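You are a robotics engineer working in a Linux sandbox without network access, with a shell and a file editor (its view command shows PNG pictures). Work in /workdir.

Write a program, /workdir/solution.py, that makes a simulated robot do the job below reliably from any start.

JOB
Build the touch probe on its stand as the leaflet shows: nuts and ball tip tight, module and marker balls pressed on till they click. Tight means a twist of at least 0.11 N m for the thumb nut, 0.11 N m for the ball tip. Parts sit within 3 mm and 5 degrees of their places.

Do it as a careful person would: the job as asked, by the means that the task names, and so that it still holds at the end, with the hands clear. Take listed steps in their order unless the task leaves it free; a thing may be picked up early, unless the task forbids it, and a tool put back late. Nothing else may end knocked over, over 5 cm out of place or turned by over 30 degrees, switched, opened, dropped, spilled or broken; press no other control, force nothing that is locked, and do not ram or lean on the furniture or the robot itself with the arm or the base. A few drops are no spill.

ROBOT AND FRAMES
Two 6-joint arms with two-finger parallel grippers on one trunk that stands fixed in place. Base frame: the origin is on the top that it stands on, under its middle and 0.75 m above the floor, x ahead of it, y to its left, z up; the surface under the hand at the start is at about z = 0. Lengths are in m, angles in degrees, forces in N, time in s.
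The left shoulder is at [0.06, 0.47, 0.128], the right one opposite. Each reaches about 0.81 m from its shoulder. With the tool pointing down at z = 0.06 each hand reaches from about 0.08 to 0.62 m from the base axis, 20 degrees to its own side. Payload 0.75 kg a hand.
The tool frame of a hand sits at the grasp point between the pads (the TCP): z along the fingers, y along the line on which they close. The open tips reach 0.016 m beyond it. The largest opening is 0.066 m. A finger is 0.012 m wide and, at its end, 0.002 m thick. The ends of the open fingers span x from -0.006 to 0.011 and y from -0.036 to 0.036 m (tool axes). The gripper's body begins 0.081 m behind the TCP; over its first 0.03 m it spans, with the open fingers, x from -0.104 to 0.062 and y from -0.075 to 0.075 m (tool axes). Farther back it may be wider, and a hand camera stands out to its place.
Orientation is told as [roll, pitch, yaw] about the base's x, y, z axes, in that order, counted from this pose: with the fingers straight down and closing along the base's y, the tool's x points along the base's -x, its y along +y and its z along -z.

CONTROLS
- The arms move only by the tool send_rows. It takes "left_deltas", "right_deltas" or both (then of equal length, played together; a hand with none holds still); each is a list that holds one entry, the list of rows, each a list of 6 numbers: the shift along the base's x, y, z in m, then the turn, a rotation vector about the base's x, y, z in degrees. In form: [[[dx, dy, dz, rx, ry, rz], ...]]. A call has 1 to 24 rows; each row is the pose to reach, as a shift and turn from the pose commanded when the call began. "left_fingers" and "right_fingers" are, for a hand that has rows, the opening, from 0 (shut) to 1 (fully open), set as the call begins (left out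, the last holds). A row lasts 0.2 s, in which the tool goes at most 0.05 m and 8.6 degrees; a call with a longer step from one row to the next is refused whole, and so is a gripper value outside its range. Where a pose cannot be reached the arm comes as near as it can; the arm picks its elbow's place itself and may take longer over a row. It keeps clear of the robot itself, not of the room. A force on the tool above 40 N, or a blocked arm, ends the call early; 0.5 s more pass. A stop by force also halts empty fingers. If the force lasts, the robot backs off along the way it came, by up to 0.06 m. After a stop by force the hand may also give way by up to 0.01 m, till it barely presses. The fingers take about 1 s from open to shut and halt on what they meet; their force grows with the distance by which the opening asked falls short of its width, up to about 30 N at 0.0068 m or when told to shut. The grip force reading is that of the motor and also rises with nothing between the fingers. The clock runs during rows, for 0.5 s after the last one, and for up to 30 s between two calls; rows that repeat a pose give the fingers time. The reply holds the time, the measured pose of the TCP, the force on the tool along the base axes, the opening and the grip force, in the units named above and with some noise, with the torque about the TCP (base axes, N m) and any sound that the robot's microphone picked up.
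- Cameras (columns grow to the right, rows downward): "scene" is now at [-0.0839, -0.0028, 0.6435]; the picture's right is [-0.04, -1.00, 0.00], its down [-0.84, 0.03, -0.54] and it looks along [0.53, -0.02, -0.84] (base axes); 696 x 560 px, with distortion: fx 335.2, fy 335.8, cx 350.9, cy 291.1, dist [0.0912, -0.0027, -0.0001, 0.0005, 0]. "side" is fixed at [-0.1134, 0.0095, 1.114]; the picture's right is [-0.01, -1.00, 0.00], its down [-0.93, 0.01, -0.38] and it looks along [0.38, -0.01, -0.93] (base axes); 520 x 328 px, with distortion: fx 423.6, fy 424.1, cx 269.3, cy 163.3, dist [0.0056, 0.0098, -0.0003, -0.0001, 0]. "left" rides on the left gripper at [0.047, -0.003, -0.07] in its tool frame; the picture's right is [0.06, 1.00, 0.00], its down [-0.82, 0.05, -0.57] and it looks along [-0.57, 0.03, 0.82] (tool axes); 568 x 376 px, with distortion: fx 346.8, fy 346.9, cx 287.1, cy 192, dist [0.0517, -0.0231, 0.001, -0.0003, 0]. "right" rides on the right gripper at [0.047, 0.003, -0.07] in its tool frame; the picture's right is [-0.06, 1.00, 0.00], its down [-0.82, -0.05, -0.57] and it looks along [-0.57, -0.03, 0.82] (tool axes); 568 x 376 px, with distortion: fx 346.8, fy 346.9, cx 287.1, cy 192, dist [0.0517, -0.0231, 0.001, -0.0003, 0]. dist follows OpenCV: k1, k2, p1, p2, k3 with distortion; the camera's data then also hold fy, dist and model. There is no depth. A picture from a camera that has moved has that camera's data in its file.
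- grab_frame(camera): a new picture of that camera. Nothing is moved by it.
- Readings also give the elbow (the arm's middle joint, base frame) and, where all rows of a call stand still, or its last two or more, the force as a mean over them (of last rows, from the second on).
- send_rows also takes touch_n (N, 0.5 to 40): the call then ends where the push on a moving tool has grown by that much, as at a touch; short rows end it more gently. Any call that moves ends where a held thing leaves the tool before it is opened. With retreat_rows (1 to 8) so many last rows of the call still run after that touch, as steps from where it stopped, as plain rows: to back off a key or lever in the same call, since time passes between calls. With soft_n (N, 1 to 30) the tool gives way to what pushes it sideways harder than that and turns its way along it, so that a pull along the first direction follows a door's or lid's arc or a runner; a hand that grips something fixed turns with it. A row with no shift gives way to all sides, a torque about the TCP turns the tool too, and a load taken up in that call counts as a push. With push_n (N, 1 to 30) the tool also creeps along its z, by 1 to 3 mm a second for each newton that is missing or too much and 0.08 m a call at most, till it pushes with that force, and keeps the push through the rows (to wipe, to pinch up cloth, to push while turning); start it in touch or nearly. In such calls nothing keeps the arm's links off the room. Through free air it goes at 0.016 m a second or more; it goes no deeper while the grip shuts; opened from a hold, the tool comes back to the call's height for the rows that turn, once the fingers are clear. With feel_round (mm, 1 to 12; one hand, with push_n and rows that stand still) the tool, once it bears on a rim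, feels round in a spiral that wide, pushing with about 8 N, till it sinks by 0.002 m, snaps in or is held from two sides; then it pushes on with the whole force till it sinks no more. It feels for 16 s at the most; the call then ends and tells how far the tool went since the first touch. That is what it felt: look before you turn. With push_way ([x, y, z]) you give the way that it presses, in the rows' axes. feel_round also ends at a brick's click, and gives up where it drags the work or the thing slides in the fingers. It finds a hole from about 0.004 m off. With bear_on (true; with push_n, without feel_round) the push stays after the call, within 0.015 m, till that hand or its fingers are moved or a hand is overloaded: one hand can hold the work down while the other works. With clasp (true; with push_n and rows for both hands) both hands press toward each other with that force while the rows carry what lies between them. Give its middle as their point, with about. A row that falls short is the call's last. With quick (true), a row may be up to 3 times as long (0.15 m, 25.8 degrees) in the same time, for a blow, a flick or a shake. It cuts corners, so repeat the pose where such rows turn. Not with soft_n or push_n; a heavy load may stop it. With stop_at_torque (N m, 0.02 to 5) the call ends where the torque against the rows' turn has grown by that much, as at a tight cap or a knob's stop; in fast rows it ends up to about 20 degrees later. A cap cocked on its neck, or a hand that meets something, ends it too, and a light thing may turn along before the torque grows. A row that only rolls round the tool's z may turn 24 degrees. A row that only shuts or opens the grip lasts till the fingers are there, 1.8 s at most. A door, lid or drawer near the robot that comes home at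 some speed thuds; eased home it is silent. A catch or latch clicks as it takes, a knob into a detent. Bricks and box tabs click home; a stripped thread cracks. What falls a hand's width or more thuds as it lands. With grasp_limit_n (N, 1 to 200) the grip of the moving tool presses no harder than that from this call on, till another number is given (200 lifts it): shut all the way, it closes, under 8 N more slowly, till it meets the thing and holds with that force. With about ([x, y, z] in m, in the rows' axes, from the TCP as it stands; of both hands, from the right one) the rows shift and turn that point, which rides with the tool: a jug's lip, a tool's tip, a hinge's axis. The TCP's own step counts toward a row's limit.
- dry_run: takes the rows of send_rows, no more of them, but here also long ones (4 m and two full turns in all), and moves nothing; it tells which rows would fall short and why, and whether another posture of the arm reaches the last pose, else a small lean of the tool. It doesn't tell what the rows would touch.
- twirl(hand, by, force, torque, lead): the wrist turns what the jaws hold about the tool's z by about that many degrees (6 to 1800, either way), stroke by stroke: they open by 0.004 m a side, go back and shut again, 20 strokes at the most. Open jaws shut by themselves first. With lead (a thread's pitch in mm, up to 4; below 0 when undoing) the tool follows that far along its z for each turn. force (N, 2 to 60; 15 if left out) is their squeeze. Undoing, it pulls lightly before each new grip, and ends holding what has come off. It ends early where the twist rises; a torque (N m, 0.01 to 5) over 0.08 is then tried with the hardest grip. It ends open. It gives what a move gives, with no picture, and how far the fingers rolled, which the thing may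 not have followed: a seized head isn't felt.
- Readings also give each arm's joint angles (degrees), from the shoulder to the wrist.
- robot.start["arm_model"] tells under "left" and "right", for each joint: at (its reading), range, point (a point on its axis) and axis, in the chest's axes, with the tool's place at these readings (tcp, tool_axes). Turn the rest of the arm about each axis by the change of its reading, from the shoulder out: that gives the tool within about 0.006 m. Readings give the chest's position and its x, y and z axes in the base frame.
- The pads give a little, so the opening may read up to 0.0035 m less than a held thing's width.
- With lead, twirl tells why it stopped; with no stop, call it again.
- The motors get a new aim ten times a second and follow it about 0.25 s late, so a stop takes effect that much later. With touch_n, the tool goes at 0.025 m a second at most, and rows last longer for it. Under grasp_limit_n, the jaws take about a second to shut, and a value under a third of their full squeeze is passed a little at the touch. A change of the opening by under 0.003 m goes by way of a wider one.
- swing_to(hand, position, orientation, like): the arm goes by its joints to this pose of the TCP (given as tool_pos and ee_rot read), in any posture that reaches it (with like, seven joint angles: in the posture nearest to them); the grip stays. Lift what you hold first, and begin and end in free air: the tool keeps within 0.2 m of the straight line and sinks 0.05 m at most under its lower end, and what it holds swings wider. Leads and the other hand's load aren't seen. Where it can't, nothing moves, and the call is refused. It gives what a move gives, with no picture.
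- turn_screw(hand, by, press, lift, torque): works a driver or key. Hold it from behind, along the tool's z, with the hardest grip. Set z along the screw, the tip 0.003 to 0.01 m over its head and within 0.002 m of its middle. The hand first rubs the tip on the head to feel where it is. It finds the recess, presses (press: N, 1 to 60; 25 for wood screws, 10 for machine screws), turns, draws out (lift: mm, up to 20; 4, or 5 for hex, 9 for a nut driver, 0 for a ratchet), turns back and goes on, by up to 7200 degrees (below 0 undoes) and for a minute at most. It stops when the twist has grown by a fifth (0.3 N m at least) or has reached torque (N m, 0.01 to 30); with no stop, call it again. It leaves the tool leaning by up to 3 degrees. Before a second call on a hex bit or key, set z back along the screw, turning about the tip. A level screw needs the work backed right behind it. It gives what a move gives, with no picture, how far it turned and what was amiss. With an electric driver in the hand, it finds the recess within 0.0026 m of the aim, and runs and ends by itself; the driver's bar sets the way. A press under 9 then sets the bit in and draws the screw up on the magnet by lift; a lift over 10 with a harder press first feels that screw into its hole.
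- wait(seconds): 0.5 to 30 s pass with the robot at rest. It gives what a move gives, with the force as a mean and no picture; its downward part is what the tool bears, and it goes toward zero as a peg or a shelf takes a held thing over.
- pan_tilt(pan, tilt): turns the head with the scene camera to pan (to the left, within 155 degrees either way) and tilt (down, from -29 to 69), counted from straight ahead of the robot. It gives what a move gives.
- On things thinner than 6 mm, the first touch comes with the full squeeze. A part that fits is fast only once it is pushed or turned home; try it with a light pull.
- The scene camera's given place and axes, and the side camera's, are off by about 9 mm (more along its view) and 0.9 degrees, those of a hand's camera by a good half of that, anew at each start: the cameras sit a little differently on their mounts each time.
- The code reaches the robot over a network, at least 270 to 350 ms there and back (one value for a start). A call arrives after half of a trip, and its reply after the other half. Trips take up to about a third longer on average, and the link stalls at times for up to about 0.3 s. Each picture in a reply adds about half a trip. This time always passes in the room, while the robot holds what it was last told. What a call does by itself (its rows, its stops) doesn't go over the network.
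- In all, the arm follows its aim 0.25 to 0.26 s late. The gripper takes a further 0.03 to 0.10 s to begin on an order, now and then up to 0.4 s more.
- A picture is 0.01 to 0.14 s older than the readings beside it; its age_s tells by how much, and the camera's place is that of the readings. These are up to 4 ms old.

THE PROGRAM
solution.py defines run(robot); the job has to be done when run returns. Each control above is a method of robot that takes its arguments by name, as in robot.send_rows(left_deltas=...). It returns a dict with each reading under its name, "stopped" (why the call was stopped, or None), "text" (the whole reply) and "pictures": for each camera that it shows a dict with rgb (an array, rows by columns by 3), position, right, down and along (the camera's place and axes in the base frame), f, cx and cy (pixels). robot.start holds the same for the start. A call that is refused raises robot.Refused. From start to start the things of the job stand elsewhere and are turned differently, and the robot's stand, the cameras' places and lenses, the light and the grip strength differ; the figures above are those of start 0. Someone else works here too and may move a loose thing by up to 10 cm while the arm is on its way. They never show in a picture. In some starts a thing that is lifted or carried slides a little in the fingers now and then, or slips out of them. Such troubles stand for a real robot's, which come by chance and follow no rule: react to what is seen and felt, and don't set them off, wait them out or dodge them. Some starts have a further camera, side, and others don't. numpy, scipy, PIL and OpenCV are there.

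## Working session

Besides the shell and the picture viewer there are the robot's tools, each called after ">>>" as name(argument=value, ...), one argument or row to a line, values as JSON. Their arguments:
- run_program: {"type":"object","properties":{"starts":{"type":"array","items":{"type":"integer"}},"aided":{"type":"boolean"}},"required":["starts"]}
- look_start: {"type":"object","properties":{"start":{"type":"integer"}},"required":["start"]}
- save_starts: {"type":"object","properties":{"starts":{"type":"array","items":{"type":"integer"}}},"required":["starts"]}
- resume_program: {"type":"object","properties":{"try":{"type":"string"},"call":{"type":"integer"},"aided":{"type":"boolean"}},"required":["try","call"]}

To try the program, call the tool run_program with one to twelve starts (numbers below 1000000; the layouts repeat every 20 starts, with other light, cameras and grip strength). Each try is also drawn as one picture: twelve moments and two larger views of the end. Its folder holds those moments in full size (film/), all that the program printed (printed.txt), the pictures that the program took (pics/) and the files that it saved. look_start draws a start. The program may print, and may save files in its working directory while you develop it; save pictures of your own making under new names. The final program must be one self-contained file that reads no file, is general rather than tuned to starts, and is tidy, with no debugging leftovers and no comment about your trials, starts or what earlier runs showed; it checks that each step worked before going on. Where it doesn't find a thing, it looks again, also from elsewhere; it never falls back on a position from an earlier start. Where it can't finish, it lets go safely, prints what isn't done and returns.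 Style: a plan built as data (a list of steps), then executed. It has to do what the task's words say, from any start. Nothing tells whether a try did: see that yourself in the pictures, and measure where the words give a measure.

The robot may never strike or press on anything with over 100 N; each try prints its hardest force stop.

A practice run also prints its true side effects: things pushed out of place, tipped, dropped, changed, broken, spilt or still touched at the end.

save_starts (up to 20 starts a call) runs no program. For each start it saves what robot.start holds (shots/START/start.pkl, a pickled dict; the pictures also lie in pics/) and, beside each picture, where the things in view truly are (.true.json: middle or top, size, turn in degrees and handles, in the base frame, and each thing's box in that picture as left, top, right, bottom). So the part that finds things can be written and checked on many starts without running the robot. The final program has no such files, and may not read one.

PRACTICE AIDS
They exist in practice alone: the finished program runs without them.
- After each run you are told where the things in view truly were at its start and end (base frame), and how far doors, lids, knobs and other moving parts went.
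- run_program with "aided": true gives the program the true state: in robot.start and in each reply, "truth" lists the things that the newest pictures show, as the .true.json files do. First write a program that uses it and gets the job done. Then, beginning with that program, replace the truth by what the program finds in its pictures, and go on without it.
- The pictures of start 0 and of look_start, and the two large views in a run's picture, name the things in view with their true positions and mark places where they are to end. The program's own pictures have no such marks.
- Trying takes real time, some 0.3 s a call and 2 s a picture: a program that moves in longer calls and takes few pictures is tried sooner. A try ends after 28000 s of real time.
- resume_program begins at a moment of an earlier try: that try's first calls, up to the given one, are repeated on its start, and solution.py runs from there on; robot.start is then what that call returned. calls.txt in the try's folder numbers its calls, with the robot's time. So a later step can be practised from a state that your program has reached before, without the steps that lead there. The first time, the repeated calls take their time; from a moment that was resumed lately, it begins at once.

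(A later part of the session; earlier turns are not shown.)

```bash
cd /workdir && cat src/k_place.py src/n_plan.py
```

```text
from j_grasp import *

# ---------------------------------------------------------------- putting in place

SEEN = 0.4  # the share of a thing's edges that has to fit
CLEARANCE = 22.0  # the height over its entry from which a part is lined up


@dataclass(eq=False)
class Seat:
    kind: Kind
    host: Kind  # the part that bears it
    pose: np.ndarray  # its place in the host's frame
    entry: float  # the height over that place at which it begins to go in
    rest: float = 0  # the height at which it comes to rest before it is fastened
    press: float = 0  # for a catch, the force up to which it is pressed
    stroke: float = 0  # for a thread, the angle by which the hand has room to turn it at a time

    @property
    def lowest(self):
        """The height at which the hand lets go of the part."""
        return 0 if self.press else self.rest


def carrying(arm, goal, height):
    """The tool pose that has the held part at a height over a goal."""
    return shift(z=height) @ goal @ inv(arm.grip)


def sight_load(arm, picture):
    """Measures how the part sits in the hand; tells whether it showed."""
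    def outline(pose):
        return picture.trace(Thing(kind, pose)).weights.sum() + 3

    def fit(slip):
        slid, doubt = about(pad, axes @ slip) @ expected, np.diag(play ** 2 + np.abs(slip) * 0.7)
        motion, _, share = picture.fit([Thing(kind, slid)], axes @ doubt @ axes.T, reach=9, pivot=pad)
        evidence = 0.15 + (share - 0.15) * min(outline(motion @ slid) / outline(expected), 1.1)
        return evidence - 0.04 * np.clip(norm(slip / play) - 1.5, 0, 28) ** 0.5, motion @ slid

    kind, expected, fits = arm.load.kind, load_pose(arm), []
    pad, axes, play = moved(arm.pose, PAD), np.kron(np.eye(2), arm.pose[:3, :3]), np.r_[1.2, 0.4, 1.4, kind.play]
    slight = 1.8 * play * np.r_[[np.zeros(6)], np.eye(6), -np.eye(6)]
    gross = [np.r_[-drop * arm.pose[2, :3], lean * Y] for drop in (0, 5, 9, 15, 22) for lean in range(-40, 41, 10)]
    for slips in (slight, gross):
        fits += map(fit, slips)
        arm.load.score, pose = max(fits, key=lambda found: found[0])
        if arm.load.score > SURE + 0.12:
            break
    if arm.load.score > LIKELY:
        arm.grip = inv(arm.pose) @ pose
    load_pose(arm)
    return arm.load.score > LIKELY


def sight_assembly(world, picture, seat, others=()):
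    """Moves the stand with all that is on it, and then a seat's host, to where the picture has them."""
    def fit(start, slack, reach):
        guesses, doubt = [Thing(one.kind, start @ one.pose) for one in things], doubts([slack, slack, 0.7], 0.1, slack / 2)
        change, _, fitting = picture.fit(guesses, doubt, others, reach, moved(start, pivot))
        return fitting, change @ start

    pivot, stand, host = world.place(seat, seat.entry)[:3, 3], world.stand, world.host(seat)
    things = [part for part in world.assembly if part not in others]
    fits = [fit(np.eye(4), slack, reach) for slack, reach in ((1, 5), (3, 14), (6, 28))]
    if max(share for share, _ in fits) < SURE + 0.05:
        turns = [stand.pose @ spun(2, yaw) for yaw in range(-30, 31, 4)]
        fits += [fit(guess.pose @ inv(stand.pose), 3, 12)
                 for guess in matches(STAND, turns, [picture], 0.35 * norm(picture.eye - pivot), others=others)[:4]]
    stand.score, motion = next(one for one in fits if one[0] > max(share for share, _ in fits) - 0.06)
    if stand.score < SEEN:
        return False
    for thing in things:
        thing.pose = motion @ thing.pose
    if host is not stand:
        play, _, share = picture.fit([host], doubts([0.4, 0.4, 0.02], 0.6 if host.kind is PLATE else 0.02, 0.8),
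                                     [*things, *others], 6, host.pose[:3, 3])
        host.pose = play @ host.pose if share > LIKELY else host.pose
    level = about(pivot, np.r_[moved(motion, pivot) - pivot, rotvec(motion) * Z])
    for thing in things:
        thing.pose = level @ inv(motion) @ thing.pose
    return True


def in_place(world, part, seat):
    """Whether a part is in its seat, or on the thread that leads there."""
    home = Thing(part.kind, world.place(seat))
    askew = min(norm(rotvec(inv(home.pose @ turned) @ part.pose)) for turned in symmetries(part.kind))
    offset = part.middle - home.middle
    return norm(offset[:2]) < 2.5 and offset[2] < seat.lowest + 2.2 and askew < 13


def sight_seated(world, arm, part, seat):
    """Looks at a part from the side; tells whether it is in its place."""
    pose = close_view(world, arm, part, arm.yaw, -10 if part.kind.bulky else -20)
    picture = arm.look() if pose is None else world.look_from(arm, pose)
    sight_assembly(world, picture, seat, [part])
    fits = []
    for height in np.arange(0, min(seat.entry, 12) + 1.5, 1.5):
        guess = Thing(part.kind, world.place(seat, height))
        motion, _, share = picture.fit([guess], doubts([0.2, 0.2, 1], 0.5, 1),
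                                       [other for other in world.assembly if other is not part], reach=5)
        fits.append((share, motion @ guess.pose))
    part.score, part.pose = max(fits, key=lambda fit: fit[0])
    return part.score > SEEN and in_place(world, part, seat)


def steady_tilts(kind):
    return [lean for lean in (0, 12, 22, 30, 50) if lean <= kind.steady]


def free_places(world, arm, part, tilts):
    """Poses, each with a cost, in which to set a part down on a level spot with room round it.

    A part that is laid on its side had best point at the arm.
    """
    shape, others = part.kind.shape, [thing for thing in world.parts + world.fixtures if thing is not part]
    spots = np.array(list(itertools.product(range(160, 410, 20), range(-380, 381, 20), [0]))) + world.whim(10) * Y
    bother = norm(spots - part.middle) / 300
    bother += (shape.size + 60 - np.min([other.distance(spots + 12 * Z) for other in others], 0)).clip(0) / 8
    for user in (arm, world.nearest_arm(world.stand.middle)):
        bother += ((np.abs(norm(spots - user.linkage.shoulder) - 390) - 50).clip(0) / 45) ** 2
    for board in world.boards:
        inside = np.abs(moved(inv(board.pose), spots)[:, :2]).max(1) - BOARD.shape.corners[:, 0].max()
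        bother += 10 * (np.abs(inside) < shape.radius + 15)
    return [(bother[i] + (lean if lean < 60 else angle_between(pose[:3, 2], arm.linkage.shoulder - spots[i]) / 2) / 6, pose)
            for i in np.argsort(bother)[[0, 6]] for lean in tilts
            for pose in resting_poses(world, part.kind, spots[i], [lean], 30)[::1 + 4 * part.kind.bulky]]


def set_down(world, arm, goal):
    """Sets the held part down on the table."""
    world.travel(arm, carrying(arm, goal, 50))
    arm.land(carrying(arm, goal, 35))
    if sight_load(arm, arm.look()) and awkwardness(world, arm, carrying(arm, goal, 0), arm.opening, arm.load) < 30:
        arm.land(carrying(arm, goal, 5))
    sink(arm, goal, -4, stride=6)
    let_go(arm, arm.opening + 16)


def put_aside(world, arm):
    """Sets the held part down wherever there is room, upright if that can be done."""
    goals = [(cost + tilt(goal) / 15, goal) for cost, goal in free_places(world, arm, arm.load, (0, 12, 30, 50, 90))]
    set_down(world, arm, best_put(world, arm.load, Grasp(0, arm.grip, arm.opening, arm), goals, HOVER).goal)


def look_past(world, arm, seat):
    """Sights the assembly from beside it, as the held part hides it from above."""
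    def outlook(offset):
        shown = [picture.trace(Thing(part.kind, shift(*-offset) @ part.pose), [arm.load]).weights.sum()
                 for part in (world.stand, world.host(seat))]
        return shown[0] * shown[1] / (20 + awkwardness(world, arm, shift(*offset) @ start, arm.opening, arm.load, 0))

    picture, start = arm.look(), arm.pose
    load_pose(arm)
    offsets = [distance * way for distance in (60, 90, 120) for way in heading(np.arange(0, 360, 30))]
    world.travel(arm, shift(*max(offsets, key=outlook)) @ start)
    picture = arm.look()
    load_pose(arm)
    seen = sight_assembly(world, picture, seat, [arm.load])
    world.travel(arm, shift(z=10) @ start)
    return seen


def line_up(world, arm, seat, turned):
    """Holds the part over its place and measures where both are; tells whether it can go in from there."""
    def over(height):
        return carrying(arm, world.place(seat) @ turned, height)

    part = arm.load
    if part.kind.bulky:
        arm.land(over(seat.entry + CLEARANCE + 10))
        if not look_past(world, arm, seat):
            return False
        arm.land(over(seat.entry + CLEARANCE + 10))
    arm.land(over(seat.entry + CLEARANCE))
    picture = arm.look()
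    if not (sight_load(arm, picture) and (part.kind.bulky or sight_assembly(world, picture, seat, [part]))):
        return False
    if awkwardness(world, arm, over(seat.lowest + 1.5), arm.opening, part, seat.entry - seat.lowest) > 20:
        return False
    arm.land(over(seat.entry + 7))
    return True


def click_home(arm, force):
    """Presses the held part down ever harder, up to a force; tells whether it clicked."""
    for _ in range(8):
        if arm.clicked or arm.push > force:
            break
        arm.press(arm.grip[:3, 3], 3.5)
    if arm.push > TOUCH:
        arm.relax(LANDING_LAG)
    return arm.clicked


def insert(world, arm, seat, turned):
    """Lowers the held part into its place, in some tries; tells whether it went in."""
    world.travel(arm, carrying(arm, world.place(seat) @ turned, seat.entry + CLEARANCE + 12 + 10 * seat.kind.bulky))
    inside = max(seat.entry - 4, (seat.entry + seat.rest) / 2 + 1)
    for attempt in range(9):
        if (attempt % 3 == 0 or seat.press) and not line_up(world, arm, seat, turned):
            return False
        goal = shift(*(0.6 * heading(137.5 * attempt) * max(attempt - 1, 0) ** 0.5)) @ world.place(seat) @ turned
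        arm.land(carrying(arm, goal, seat.entry - 4), free=False)
        if sink(arm, goal, inside - 2) < inside + 1.5 * bool(seat.press):
            sink(arm, goal, seat.rest - 3)
            if not seat.press or click_home(arm, seat.press):
                return True
    return False
from m_turn import *

# ---------------------------------------------------------------- the plan

Step = namedtuple("Step", "task action arguments attempts", defaults=[(), 3])


def bring(world, part, seat):
    """Takes a loose part to its seat; tells whether it is seen there."""
    goals, lift = [(0, world.place(seat, seat.lowest))], seat.entry - seat.lowest + CLEARANCE + 8
    ways = grips(part.kind, range(-20, 21, 10))
    grasp = plan_grasp(world, world.arms, part, ways, goals, lift)
    arm = grasp.arm if grasp.cost < HOPELESS else world.nearest_arm(part.middle + world.whim(60) * Y)
    yaw = bearing(-(part.pose @ inv(grasp.grip))[:3, 0] if arm is grasp.arm else part.middle - arm.linkage.shoulder)
    if not inspect(world, arm, part, yaw):
        return False
    if in_place(world, part, seat) and world.latched(seat):
        return True
    grasp = plan_grasp(world, [arm], part, ways, goals, lift)
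    if grasp.cost > min(13 + 2 * part.tries, 24):
        make_handy(world, part)
        return False
    if not (pick_up(world, part, grasp) and insert(world, arm, seat, inv(goals[0][1]) @ grasp.goal)):
        return False
    let_go(arm, grasp.width + 8)
    if sight_seated(world, arm, part, seat):
        return world.latched(seat)
    world.fallen.add(part.kind)
    return False


def find_assembly(world, seat):
    """Looks for the stand from farther off while its place is in doubt; tells whether that is known."""
    for _ in range(3):
        if world.stand.score < SEEN:
            arm = world.nearest_arm(world.stand.middle + world.whim(100) * Y)
            yaw = bearing(world.stand.middle - arm.linkage.shoulder) + world.whim(70)
            for picture in world.look_at(arm, world.stand.middle, 300, yaw, 10):
                sight_assembly(world, picture, seat)
    return world.stand.score >= SEEN


def build_in(world, seat):
    """Puts a part in its seat, and runs it down if it has a thread."""
    world.seat = seat
    find_assembly(world, seat)
    if world.lacking(seat.kind):
        search(world, seat.kind)
        return False
    part = max((part for part in world.loose if part.kind is seat.kind),
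               key=lambda part: part.score - 0.1 * part.tries + (norm((part.middle - world.stand.middle)[:2]) < 60))
    part.tries += 1
    if part.tries > (6 if part.score < SEEN + 0.03 else 12):
        world.lose(part)
        world.phantoms.append(part)
        return False
    if not bring(world, part, seat):
        return False
    if seat.stroke:
        height = (part.pose - world.place(seat))[2, 3]
        down, _ = screw(world, part, seat, seat.rest if height > seat.rest - 2 else height, SNUG)
        if not down:
            return False
    part.pose, part.seat = world.place(seat), seat
    for arm in world.arms:
        arm.clicked = False
    return True


def tighten(world, seat):
    part = next(part for part in world.parts if part.seat is seat)
    done = find_assembly(world, seat) and all(screw(world, part, seat, SNUG, -2))
    part.pose = world.place(seat)
    return done


def confirm(world, seat):
    """Looks once more at a part that was pressed on, and presses it on anew if it has come up."""
    for part in [part for part in world.parts if part.seat is seat]:
        seen = find_assembly(world, seat) and sight_seated(world, world.nearest_arm(world.stand.middle), part, seat)
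        if seen and part.pose[2, 3] < world.place(seat, seat.rest + 0.1)[2, 3]:
            part.pose = world.place(seat)
            return True
        part.seat = None
    return build_in(world, seat)


def fitting(verb, seat):
    return Step(f"{verb} {seat.kind.name}", build_in, [seat], 45)


def tightening(seat):
    return Step(f"tighten {seat.kind.name}", tighten, [seat], 5)


NUTS = [Seat(NUT, STAND, shift(*stud[:2], 74), entry=10.2, rest=6.5, stroke=60) for stud in STUDS]
BALL_TIP = Seat(TIP, STAR, shift(z=8), entry=11, rest=4.4, stroke=100)
MARKERS = [Seat(MARKER, STAR, shift(*pin[:2], 8), entry=6, rest=1, press=11) for pin in PINS]
CLEAR_HANDS = Step("take the hands clear", World.clear_hands)
PLAN = [
    Step("find the stand", find_stand),
    Step("calibrate the arms", calibrate),
    fitting("press in", Seat(MODULE, STAND, shift(z=30.3), entry=5.7, rest=3.3, press=23)),
    fitting("put on", Seat(RING, STAND, shift(z=36), entry=48)),
    *[fitting("put in", Seat(CELL, RING, shift(*pocket[:2], 7), entry=5)) for pocket in POCKETS],
    fitting("put on", Seat(PLATE, STAND, shift(z=57), entry=27)),
    *[fitting("put on", Seat(BUSH, STAND, shift(*stud[:2], 64), entry=20)) for stud in STUDS],
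    *[fitting("screw on", nut) for nut in NUTS],
    *[tightening(nut) for nut in NUTS],
    fitting("put on", Seat(STEM, PLATE, shift(z=19), entry=63)),
    fitting("put on", Seat(STAR, STEM, shift(z=55) @ spun(2, 60), entry=8)),
    fitting("screw on", BALL_TIP),
    tightening(BALL_TIP),
    *[fitting("press on", marker) for marker in MARKERS],
    *[Step("check marker ball", confirm, [marker], 45) for marker in MARKERS[:-1]],
    CLEAR_HANDS,
]


def free_hands(world):
    """Puts down what a hand still holds after a mishap, and notes what it has lost."""
    for arm in world.arms:
        if arm.load:
            world.fallen.add(arm.load.kind)
            load_pose(arm)
        if arm.holding:
            tops = [other.top for other in world.assembly if norm((other.middle - arm.load.middle)[:2]) < 60]
            arm.back_off((20 + max([arm.load.bottom] + tops) - arm.load.bottom) * Z)
            put_aside(world, arm)
        elif arm.load:
            world.lose(arm.load)
            let_go(arm, 30)
        elif norm(arm.force) > BLOCKED or world.gaps(arm.balls(arm.q, arm.opening)).min() < 6:
            let_go(arm, arm.opening + 8)


def execute(world, step):
    """Tries a step till it is seen to have worked; tells whether it has."""
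    for _ in range(step.attempts):
        with suppress(Mishap, world.robot.Refused, ValueError, cv2.error):
            free_hands(world)
            if step.action(world, *step.arguments):
                return True
        if world.stand:
            world.stand.score = 0  # what went wrong may have moved it
    return False


def run(robot):
    world = World(robot)
    undone = list(itertools.dropwhile(lambda step: execute(world, step), PLAN))
    if undone and execute(world, CLEAR_HANDS):
        undone.remove(CLEAR_HANDS)
    for step in undone:
        print("not done:", step.task)
```

```bash
cd /workdir && cat src/a_geom.py src/b_solids.py src/c_parts.py
```

```text
"""Builds the touch probe on its stand, as the leaflet shows.

Lengths are in millimetres and angles in degrees; poses are 4 x 4 matrices.
"""
import itertools
from collections import namedtuple
from contextlib import suppress
from copy import copy
from dataclasses import dataclass
from functools import cached_property, lru_cache
from operator import attrgetter

import cv2
import numpy as np
from scipy.optimize import least_squares
from scipy.spatial.transform import Rotation

# ---------------------------------------------------------------- poses

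X, Y, Z = np.eye(3)
RAD = np.pi / 180


def unit(v):
    return v / np.maximum(np.linalg.norm(v, axis=-1, keepdims=True), 1e-12)


def norm(v):
    return np.linalg.norm(v, axis=-1)


def wrap(angle, period=360.0):
    return (angle + period / 2) % period - period / 2


def shift(x=0.0, y=0.0, z=0.0):
    pose = np.eye(4)
    pose[:3, 3] = x, y, z
    return pose


def turn(rotvec):
    pose = np.eye(4)
    pose[:3, :3] = cv2.Rodrigues(np.asarray(rotvec, float) * RAD)[0]
    return pose


def spun(axis, angle):
    """A turn about the x, y or z axis, given by its index."""
    pose, i, j = np.eye(4), (axis + 1) % 3, (axis + 2) % 3
    pose[i, i] = pose[j, j] = np.cos(angle * RAD)
    pose[j, i] = np.sin(angle * RAD)
    pose[i, j] = -pose[j, i]
    return pose


def nudge(step):
    """The pose of a shift followed by a rotation vector."""
    return shift(*step[:3]) @ turn(step[3:6])


def inv(pose):
    back = np.eye(4)
    back[:3, :3] = pose[:3, :3].T
    back[:3, 3] = -pose[:3, 3] @ pose[:3, :3]
    return back


def moved(pose, points):
    return np.asarray(points, float) @ pose[:3, :3].T + pose[:3, 3]


def rotvec(pose):
    return Rotation.from_matrix(pose[:3, :3]).as_rotvec(degrees=True)


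def step_between(start, end):
    """Shift and rotation vector, in base axes, that lead from one pose to another."""
    return np.r_[end[:3, 3] - start[:3, 3], rotvec(end @ inv(start))]


def stepped(start, step):
    end = turn(step[3:]) @ start
    end[:3, 3] = start[:3, 3] + step[:3]
    return end


def about(point, step):
    """The motion, in base axes, that turns about a point and shifts it."""
    return shift(*point) @ nudge(step) @ shift(*-point)


def frame(origin, z_axis, x_hint=X):
    """A pose with the given z axis, its x axis as near as can be to the hint."""
    z_axis = unit(np.asarray(z_axis, float))
    y_axis = np.cross(z_axis, x_hint)
    y_axis = unit(y_axis if np.linalg.norm(y_axis) > 1e-3 else np.cross(z_axis, np.roll(x_hint, 1)))
    pose = shift(*origin)
    pose[:3, :3] = np.c_[np.cross(y_axis, z_axis), y_axis, z_axis]
    return pose


def heading(angle):
    angle = np.asarray(angle, float) * RAD
    return np.stack([np.cos(angle), np.sin(angle), 0 * angle], -1)


def bearing(v):
    return np.arctan2(v[1], v[0]) / RAD


def angle_between(a, b):
    return np.arccos(np.clip(unit(a) @ unit(b), -1, 1)) / RAD


def tilt(pose):
    return angle_between(pose[:3, 2], Z)


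DOWN = turn(180 * Y)
from a_geom import *

# ---------------------------------------------------------------- solids
# A solid is convex and of one colour. It has bounding planes, patches (points on its surface, with
# normals as long as the area they stand for), and it gives points and tangents on its edges.


def samples(length):
    """How many points stand for an edge of this length."""
    return int(min(max(round(2.2 * length ** 0.75), 2), 110))


def line_points(start, end):
    count = samples(norm(end - start))
    share = (np.arange(count)[:, None] + 0.5) / count
    return np.hstack([start + share * (end - start), 0 * share + unit(end - start)])


def circle_points(centre, radius, axes=np.eye(3)):
    angles = np.linspace(0, 360, samples(6.3 * radius), endpoint=False)
    return np.hstack([centre + radius * heading(angles) @ axes.T, heading(angles + 90) @ axes.T])


def outside(across, along):
    """The distance from a solid, given the distances from its side and from its nearer end."""
    return np.hypot(np.maximum(across, 0), np.maximum(along, 0)) + np.minimum(np.maximum(across, along), 0)


class Cone:
    """An upright cylinder or truncated cone."""

    def __init__(self, colour, radius, low, high, top_radius=None, at=(0, 0), rims=(0, 1), bevel=0.25):
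        self.colour, self.radii = colour, (radius, top_radius or radius)
        self.ends = np.array([[at[0], at[1], low], [at[0], at[1], high]], float)
        self.slope = (self.radii[0] - self.radii[1]) / (high - low)
        self.rims = [circle_points(self.ends[i] + (1 - 2 * i) * bevel * Z, self.radii[i] - bevel) for i in rims]
        around = heading(np.arange(0, 360, 10 if radius > 20 else 20))
        self.corners = np.concatenate([end + r * around for end, r in zip(self.ends, self.radii)])
        normals = unit(around + self.slope * Z)
        offsets = -np.sum(normals * (self.ends[0] + np.cos(np.pi / len(around)) * radius * around), 1)
        self.planes = np.r_[np.c_[normals, offsets], [[0, 0, -1, low], [0, 0, 1, -high]]]
        share = np.pi / len(around)
        self.patches = np.concatenate(
            [np.c_[self.ends.mean(0) + np.mean(self.radii) * around, normals * 2 * share * radius * (high - low)]]
            + [np.c_[end + 0.75 * r * around, 0 * around + way * share * r * r]
               for end, r, way in zip(self.ends, self.radii, (-Z, Z))])

    def edges(self, eye):
        sight = eye - self.ends[0]
        graze = (self.radii[0] - self.slope * sight[2]) / max(np.hypot(*sight[:2]), 1e-6)
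        if abs(graze) >= 1:
            return self.rims
        sides = heading(bearing(sight) + np.array([-1, 1]) * np.arccos(graze) / RAD)
        return self.rims + [line_points(*(self.ends + np.outer(self.radii, side))) for side in sides]

    def distance(self, points):
        low, high = self.ends[:, 2]
        radius = self.radii[0] - self.slope * (np.clip(points[..., 2], low, high) - low)
        return outside(norm(points[..., :2] - self.ends[0, :2]) - radius,
                       np.maximum(low - points[..., 2], points[..., 2] - high))


class Ball:
    def __init__(self, colour, radius, height):
        self.colour, self.radius, self.centre = colour, radius, height * Z
        level = np.linspace(-1, 1, 90)[:, None]
        normals = heading(137.5 * np.arange(90)) * np.sqrt(1 - level ** 2) + level * Z
        self.corners = self.centre + radius * normals
        self.planes = np.c_[normals, -normals @ self.centre - 0.96 * radius]
        self.patches = np.c_[self.corners, normals * 4 * np.pi * radius ** 2 / 45][::2]

    def edges(self, eye):
        sight = eye - self.centre
        share = min(self.radius ** 2 / (sight @ sight), 0.9)
        return [circle_points(self.centre + share * sight, self.radius * np.sqrt(1 - share),
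                              frame((0, 0, 0), sight)[:3, :3])]

    def distance(self, points):
        return norm(points - self.centre) - self.radius


class Prism:
    """An upright prism on a convex outline that runs anticlockwise."""

    def __init__(self, colour, outline, low, high, sides=None):
        self.colour, self.low, self.high = colour, low, high
        foot, top = outline + low * Z, outline + high * Z
        self.corners = np.r_[foot, top]
        runs = np.roll(outline, -1, 0) - outline
        normals = unit(np.cross(runs, Z))
        self.planes = np.r_[np.c_[normals, -np.sum(normals * foot, 1)], [[0, 0, -1, low], [0, 0, 1, -high]]]
        lines = [(ring[i], ring[i] + runs[i]) for ring in (foot, top) for i in sides or range(len(ring))]
        self.lines = [np.concatenate([line_points(*ends) for ends in lines + ([] if sides else [*zip(foot, top)])])]
        middle = outline.mean(0)
        wedges = np.cross(outline - middle, runs) / 6
        self.patches = np.concatenate([
            np.r_[np.c_[spots + (low + high) / 2 * Z, np.cross(runs, Z) * (high - low) / 3],
                  np.c_[0.7 * spots + 0.3 * middle + high * Z, wedges],
                  np.c_[0.7 * spots + 0.3 * middle + low * Z, -wedges]]
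            for spots in (outline + share * runs for share in (0.2, 0.5, 0.8))])

    def edges(self, eye):
        return self.lines

    def distance(self, points):
        return outside((points @ self.planes[:-2, :3].T + self.planes[:-2, 3]).max(-1),
                       np.maximum(self.low - points[..., 2], points[..., 2] - self.high))


def oblong(length, width, at=(0, 0), angle=0):
    corners = np.array([[-1, -1, 0], [1, -1, 0], [1, 1, 0], [-1, 1, 0]]) * [length / 2, width / 2, 0]
    return moved(spun(2, angle), corners + [at[0], at[1], 0])


def hexagon(flats):
    return heading(np.arange(30, 360, 60)) * flats / 3 ** 0.5


def rim(radius, height, at=(0, 0)):
    return circle_points(np.array([at[0], at[1], height], float), radius)


def border(outline, height):
    return np.concatenate([line_points(a + height * Z, b + height * Z)
                           for a, b in zip(outline, np.roll(outline, -1, 0))])


class Shape:
    """A rigid thing: solids, and marks on them such as the rims of holes."""

    def __init__(self, solids, marks=(), creases=0.35, faint=()):
        self.creases = creases  # the weight of an edge that isn't on its solid's outline
        self.faint = faint  # the indices of the solids that mirror their surroundings and hardly show
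        self.solids, self.marks = list(solids), np.concatenate([np.zeros((0, 6)), *marks])
        self.corners = np.concatenate([solid.corners for solid in self.solids])
        self.patches = np.concatenate([solid.patches for solid in self.solids])
        self.colours = np.concatenate([[solid.colour] * len(solid.patches) for solid in self.solids])
        self.height = self.corners[:, 2].max()
        self.radius = norm(self.corners[:, :2]).max()
        self.middle = Z * (self.height + self.corners[:, 2].min()) / 2
        self.size = norm(self.corners - self.middle).max()

    def entered(self, eye, points, margin=-0.35):
        """Where the rays from the eye through the points enter each solid, grown by the margin: 1 is at the point."""
        found = []
        for solid in self.solids:
            rate = solid.planes[:, :3] @ (points - eye).T + 1e-9
            cross = (margin - solid.planes[:, :3] @ eye - solid.planes[:, 3])[:, None] / rate
            enter = np.maximum(np.where(rate < 0, cross, 0).max(0), 0)
            found.append(np.where(enter < np.where(rate > 0, cross, np.inf).min(0), enter, np.inf))
        return np.array(found)

    def aspect(self, eye):
        """What an eye sees: edges with their weights, and patches with their areas and colours."""
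        groups = [np.concatenate([np.zeros((0, 6)), *solid.edges(eye)]) for solid in self.solids]
        owners = np.repeat(np.arange(len(groups)), [len(group) for group in groups])
        edges = np.concatenate(groups + [self.marks])
        facing = np.sum(unit(eye - self.patches[:, :3]) * self.patches[:, 3:], 1)
        front = np.flatnonzero(facing > 0.25 * norm(self.patches[:, 3:]))
        entered = self.entered(eye, np.r_[edges, self.patches[front]][:, :3])
        on_outline = np.isinf(entered[owners, np.arange(len(owners))])
        weights = np.where(on_outline, 1, self.creases) * np.where(np.isin(owners, self.faint), 0.3, 1)
        weights = np.r_[weights, np.ones(len(self.marks))]
        edge_seen, patch_seen = np.split(entered.min(0) > 1, [len(edges)])
        edge_seen, front = edge_seen & (weights > 0), front[patch_seen]
        return edges[edge_seen], weights[edge_seen], self.patches[front, :3], facing[front], self.colours[front]

    def distance(self, points):
        """Each point's distance from the shape; below zero inside it."""
        return np.min([solid.distance(points) for solid in self.solids], 0)
from b_solids import *

# ---------------------------------------------------------------- the parts of the probe
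# Each part's frame lies at its foot, with z along its axis as it is built in.

DARK, METAL, WHITE, TEAL, GREEN, RED, BRASS, BLUE, WOOD = range(9)
THIRDS = (0, 120, 240)
STUDS = [36 * heading(angle) for angle in THIRDS]
POCKETS = [34 * heading(angle + 60) for angle in THIRDS]
PINS = [50 * heading(angle) for angle in THIRDS]
Hold = namedtuple("Hold", "width spot direction", defaults=[0])  # direction: that of the fingers' closing line


@dataclass(eq=False)
class Kind:
    name: str
    shape: Shape
    period: int = 0  # the turn about its axis after which it looks the same; 0 if it is round
    holds: tuple = ()
    rests: tuple = (0,)  # the tilts at which it can rest on a table
    steady: int = 12  # the tilt from which it is sure to fall back on its foot
    reversible: bool = False
    play: tuple = (0.6, 0.8, 0.8)  # by how much it tends to turn between the fingers, about the tool's axes

    @property
    def bulky(self):
        return self.shape.radius > 30

    @property
    def flip(self):
        """The turn that puts it upside down in its place."""
        return about(self.shape.middle, np.r_[0, 0, 0, 180 * Y])


STAND = Kind("stand", Shape(
    [Prism(DARK, oblong(129.4, 129.4), 2.4, 13.4), Cone(METAL, 48.1, 25.8, 36.1)]
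    + [Cone(METAL, 2.85, 36, 83, at=stud, rims=()) for stud in STUDS]
    + [Cone(METAL, 2.85, 83, 84.2, 1.9, at=stud, rims=(1,), bevel=0) for stud in STUDS],
    [border(oblong(9.2, 19.1), 36)], creases=0), 360)
MODULE = Kind("amplifier module", Shape(
    [Prism(GREEN, oblong(19.6, 25.25), 6.1, 22.9), Prism(DARK, oblong(7.8, 18), 0, 6.1)],
    [border(oblong(9.2, 9.8), 23)]), 180, (Hold(20, 18 * Z), Hold(26, 18 * Z, 90)), (0, 90, 180, 45))
RING = Kind("sensor ring", Shape(
    [Cone(DARK, 48, 0, 12)],
    [rim(20, 0), rim(20, 12)] + [rim(3.45, z, stud) for stud in STUDS for z in (0, 12)]
    + [rim(10.45, 12, pocket) for pocket in POCKETS]), 120, (Hold(28, 7 * Z - 34 * X),), (0, 180), 50)
CELL = Kind("load cell", Shape(
    [Cone(METAL, 10.17, 0, 5.9, rims=(0,)), Cone(BLUE, 10.17, 5.9, 10.3, rims=(0,), bevel=0),
     Cone(METAL, 10.17, 10.3, 11.7, rims=(1,)), Cone(METAL, 3.55, 11.7, 14, rims=(1,))], creases=1, faint=(0, 3)),
    0, (Hold(20, 9.6 * Z),), (0, 90, 180), 30)
PLATE = Kind("tool plate", Shape(
    [Cone(METAL, 48, 0, 7), Cone(METAL, 13, 7, 19), Prism(METAL, hexagon(10), 19, 82),
     Cone(METAL, 3, 82, 93, rims=(1,))],
    [rim(3.5, 7, stud) for stud in STUDS]), 120, [Hold(10, height * Z) for height in (46, 62, 76)], (0, 117), 50)
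BUSH = Kind("spring bush", Shape([Cone(TEAL, 8.07, 0, 10)], [rim(3.35, 0), rim(3.35, 10)]),
            0, (Hold(16, 7 * Z),), (0, 90), 30, reversible=True)
NUT = Kind("thumb nut", Shape(
    [Cone(BRASS, 6.8, 0, 4.4, rims=(0,)), Cone(BRASS, 10.14, 4.4, 14.8)], [rim(3.4, 0), rim(3.4, 14.8)]),
    0, (Hold(20, 10 * Z),), (0, 90, 180), 22)
STEM = Kind("probe stem", Shape([Cone(RED, 10.42, 0, 55, bevel=0.12)], [rim(6.05, 0), rim(6.05, 55)]),
            0, (Hold(21, 36 * Z),), (0, 90), reversible=True)
STAR = Kind("marker star", Shape(
    [Cone(METAL, 14.2, 0, 8, bevel=0.4)]
    + [Prism(METAL, oblong(48, 12.8, (34, 0), angle), 0, 8, sides=(0, 1, 2)) for angle in THIRDS]
    + [Cone(METAL, 1.8, 8, 14.4, at=pin, rims=(1,)) for pin in PINS],
    [border(hexagon(10.8), z) for z in (0, 8)]),
    120, (Hold(13, 5.5 * Z + 22 * X, 90),), (0, 180), 50, play=(0.6, 5, 0.8))
TIP = Kind("ball tip", Shape(
    [Cone(METAL, 11, 0, 14), Cone(METAL, 10, 14, 18.7, 3.85, rims=()), Cone(METAL, 3.85, 18.7, 33, rims=()),
     Ball(WHITE, 8, 39.2)], [rim(3.5, 0)], creases=0.8, faint=(2,)), 0, (Hold(22, 8.5 * Z),), (0, 95), 22)
MARKER = Kind("marker ball", Shape([Cone(DARK, 6.1, 0, 9.5, rims=(0,)), Ball(WHITE, 8, 14.8)]),
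              0, (Hold(16, 12 * Z),), (0, 83), play=(5, 3, 5))
BOARD = Kind("board", Shape([Prism(WOOD, oblong(269.4, 269.4), 0, 8)], creases=0), 90)
PEGS = (Kind("pegs of kit A", Shape([Prism(DARK, oblong(25, 38, (-60, 70)), 8, 15),
                                     Cone(METAL, 4.5, 8, 18, at=(-60, -55))]), 360),
        Kind("pegs of kit B", Shape([Cone(METAL, 2.4, 8, 14, at=(x, y)) for x in (20, -35) for y in (100, 52.5, 5)]
                                    + [Cone(METAL, 5, 8, 20, at=(20, -85))]), 360))
LEAFLET = Kind("leaflet", Shape([Prism(WHITE, oblong(2, 420), 0, 304)], creases=0), rests=(28.5,))
CARTON = Kind("carton", Shape([Prism(WOOD, oblong(102, 354), 0, 65), Prism(WOOD, oblong(102, 121, (0, -3)), 65, 200)],
                              creases=0))
BLOCK = Kind("block", Shape([Prism(DARK, oblong(102, 49.3), 0, 75)], creases=0.2))
BOTTLE = Kind("bottle", Shape([Cone(RED, 33, 0, 146, rims=(0,)), Cone(RED, 33, 146, 219, 16, rims=()),
                               Cone(RED, 16, 219, 251, rims=(1,))], creases=0))
OBSTACLES = {LEAFLET: range(-20, 21, 5), CARTON: range(-20, 21, 5), BOTTLE: [0], BLOCK: range(-90, 90, 10)}  # their yaws
KIT = {RING: 1, PLATE: 1, STAR: 1, MODULE: 1, STEM: 1, BUSH: 3, NUT: 3, TIP: 1, CELL: 3, MARKER: 3}


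@dataclass(eq=False)
class Thing:
    kind: Kind
    pose: np.ndarray
    score: float = 1.0
    seat: object = None  # where on the stand it is built in
    tries: int = 0  # how often a hand has gone for it

    @property
    def middle(self):
        return moved(self.pose, self.kind.shape.middle)

    @property
    def bottom(self):
        return moved(self.pose, self.kind.shape.corners)[:, 2].min()

    @property
    def top(self):
        return moved(self.pose, self.kind.shape.corners)[:, 2].max()

    def distance(self, points):
        return self.kind.shape.distance(moved(inv(self.pose), points))

    def hides(self, eye, points, margin):
        back = inv(self.pose)
        return self.kind.shape.entered(moved(back, eye), moved(back, points), margin).min(0) < 0.99
```

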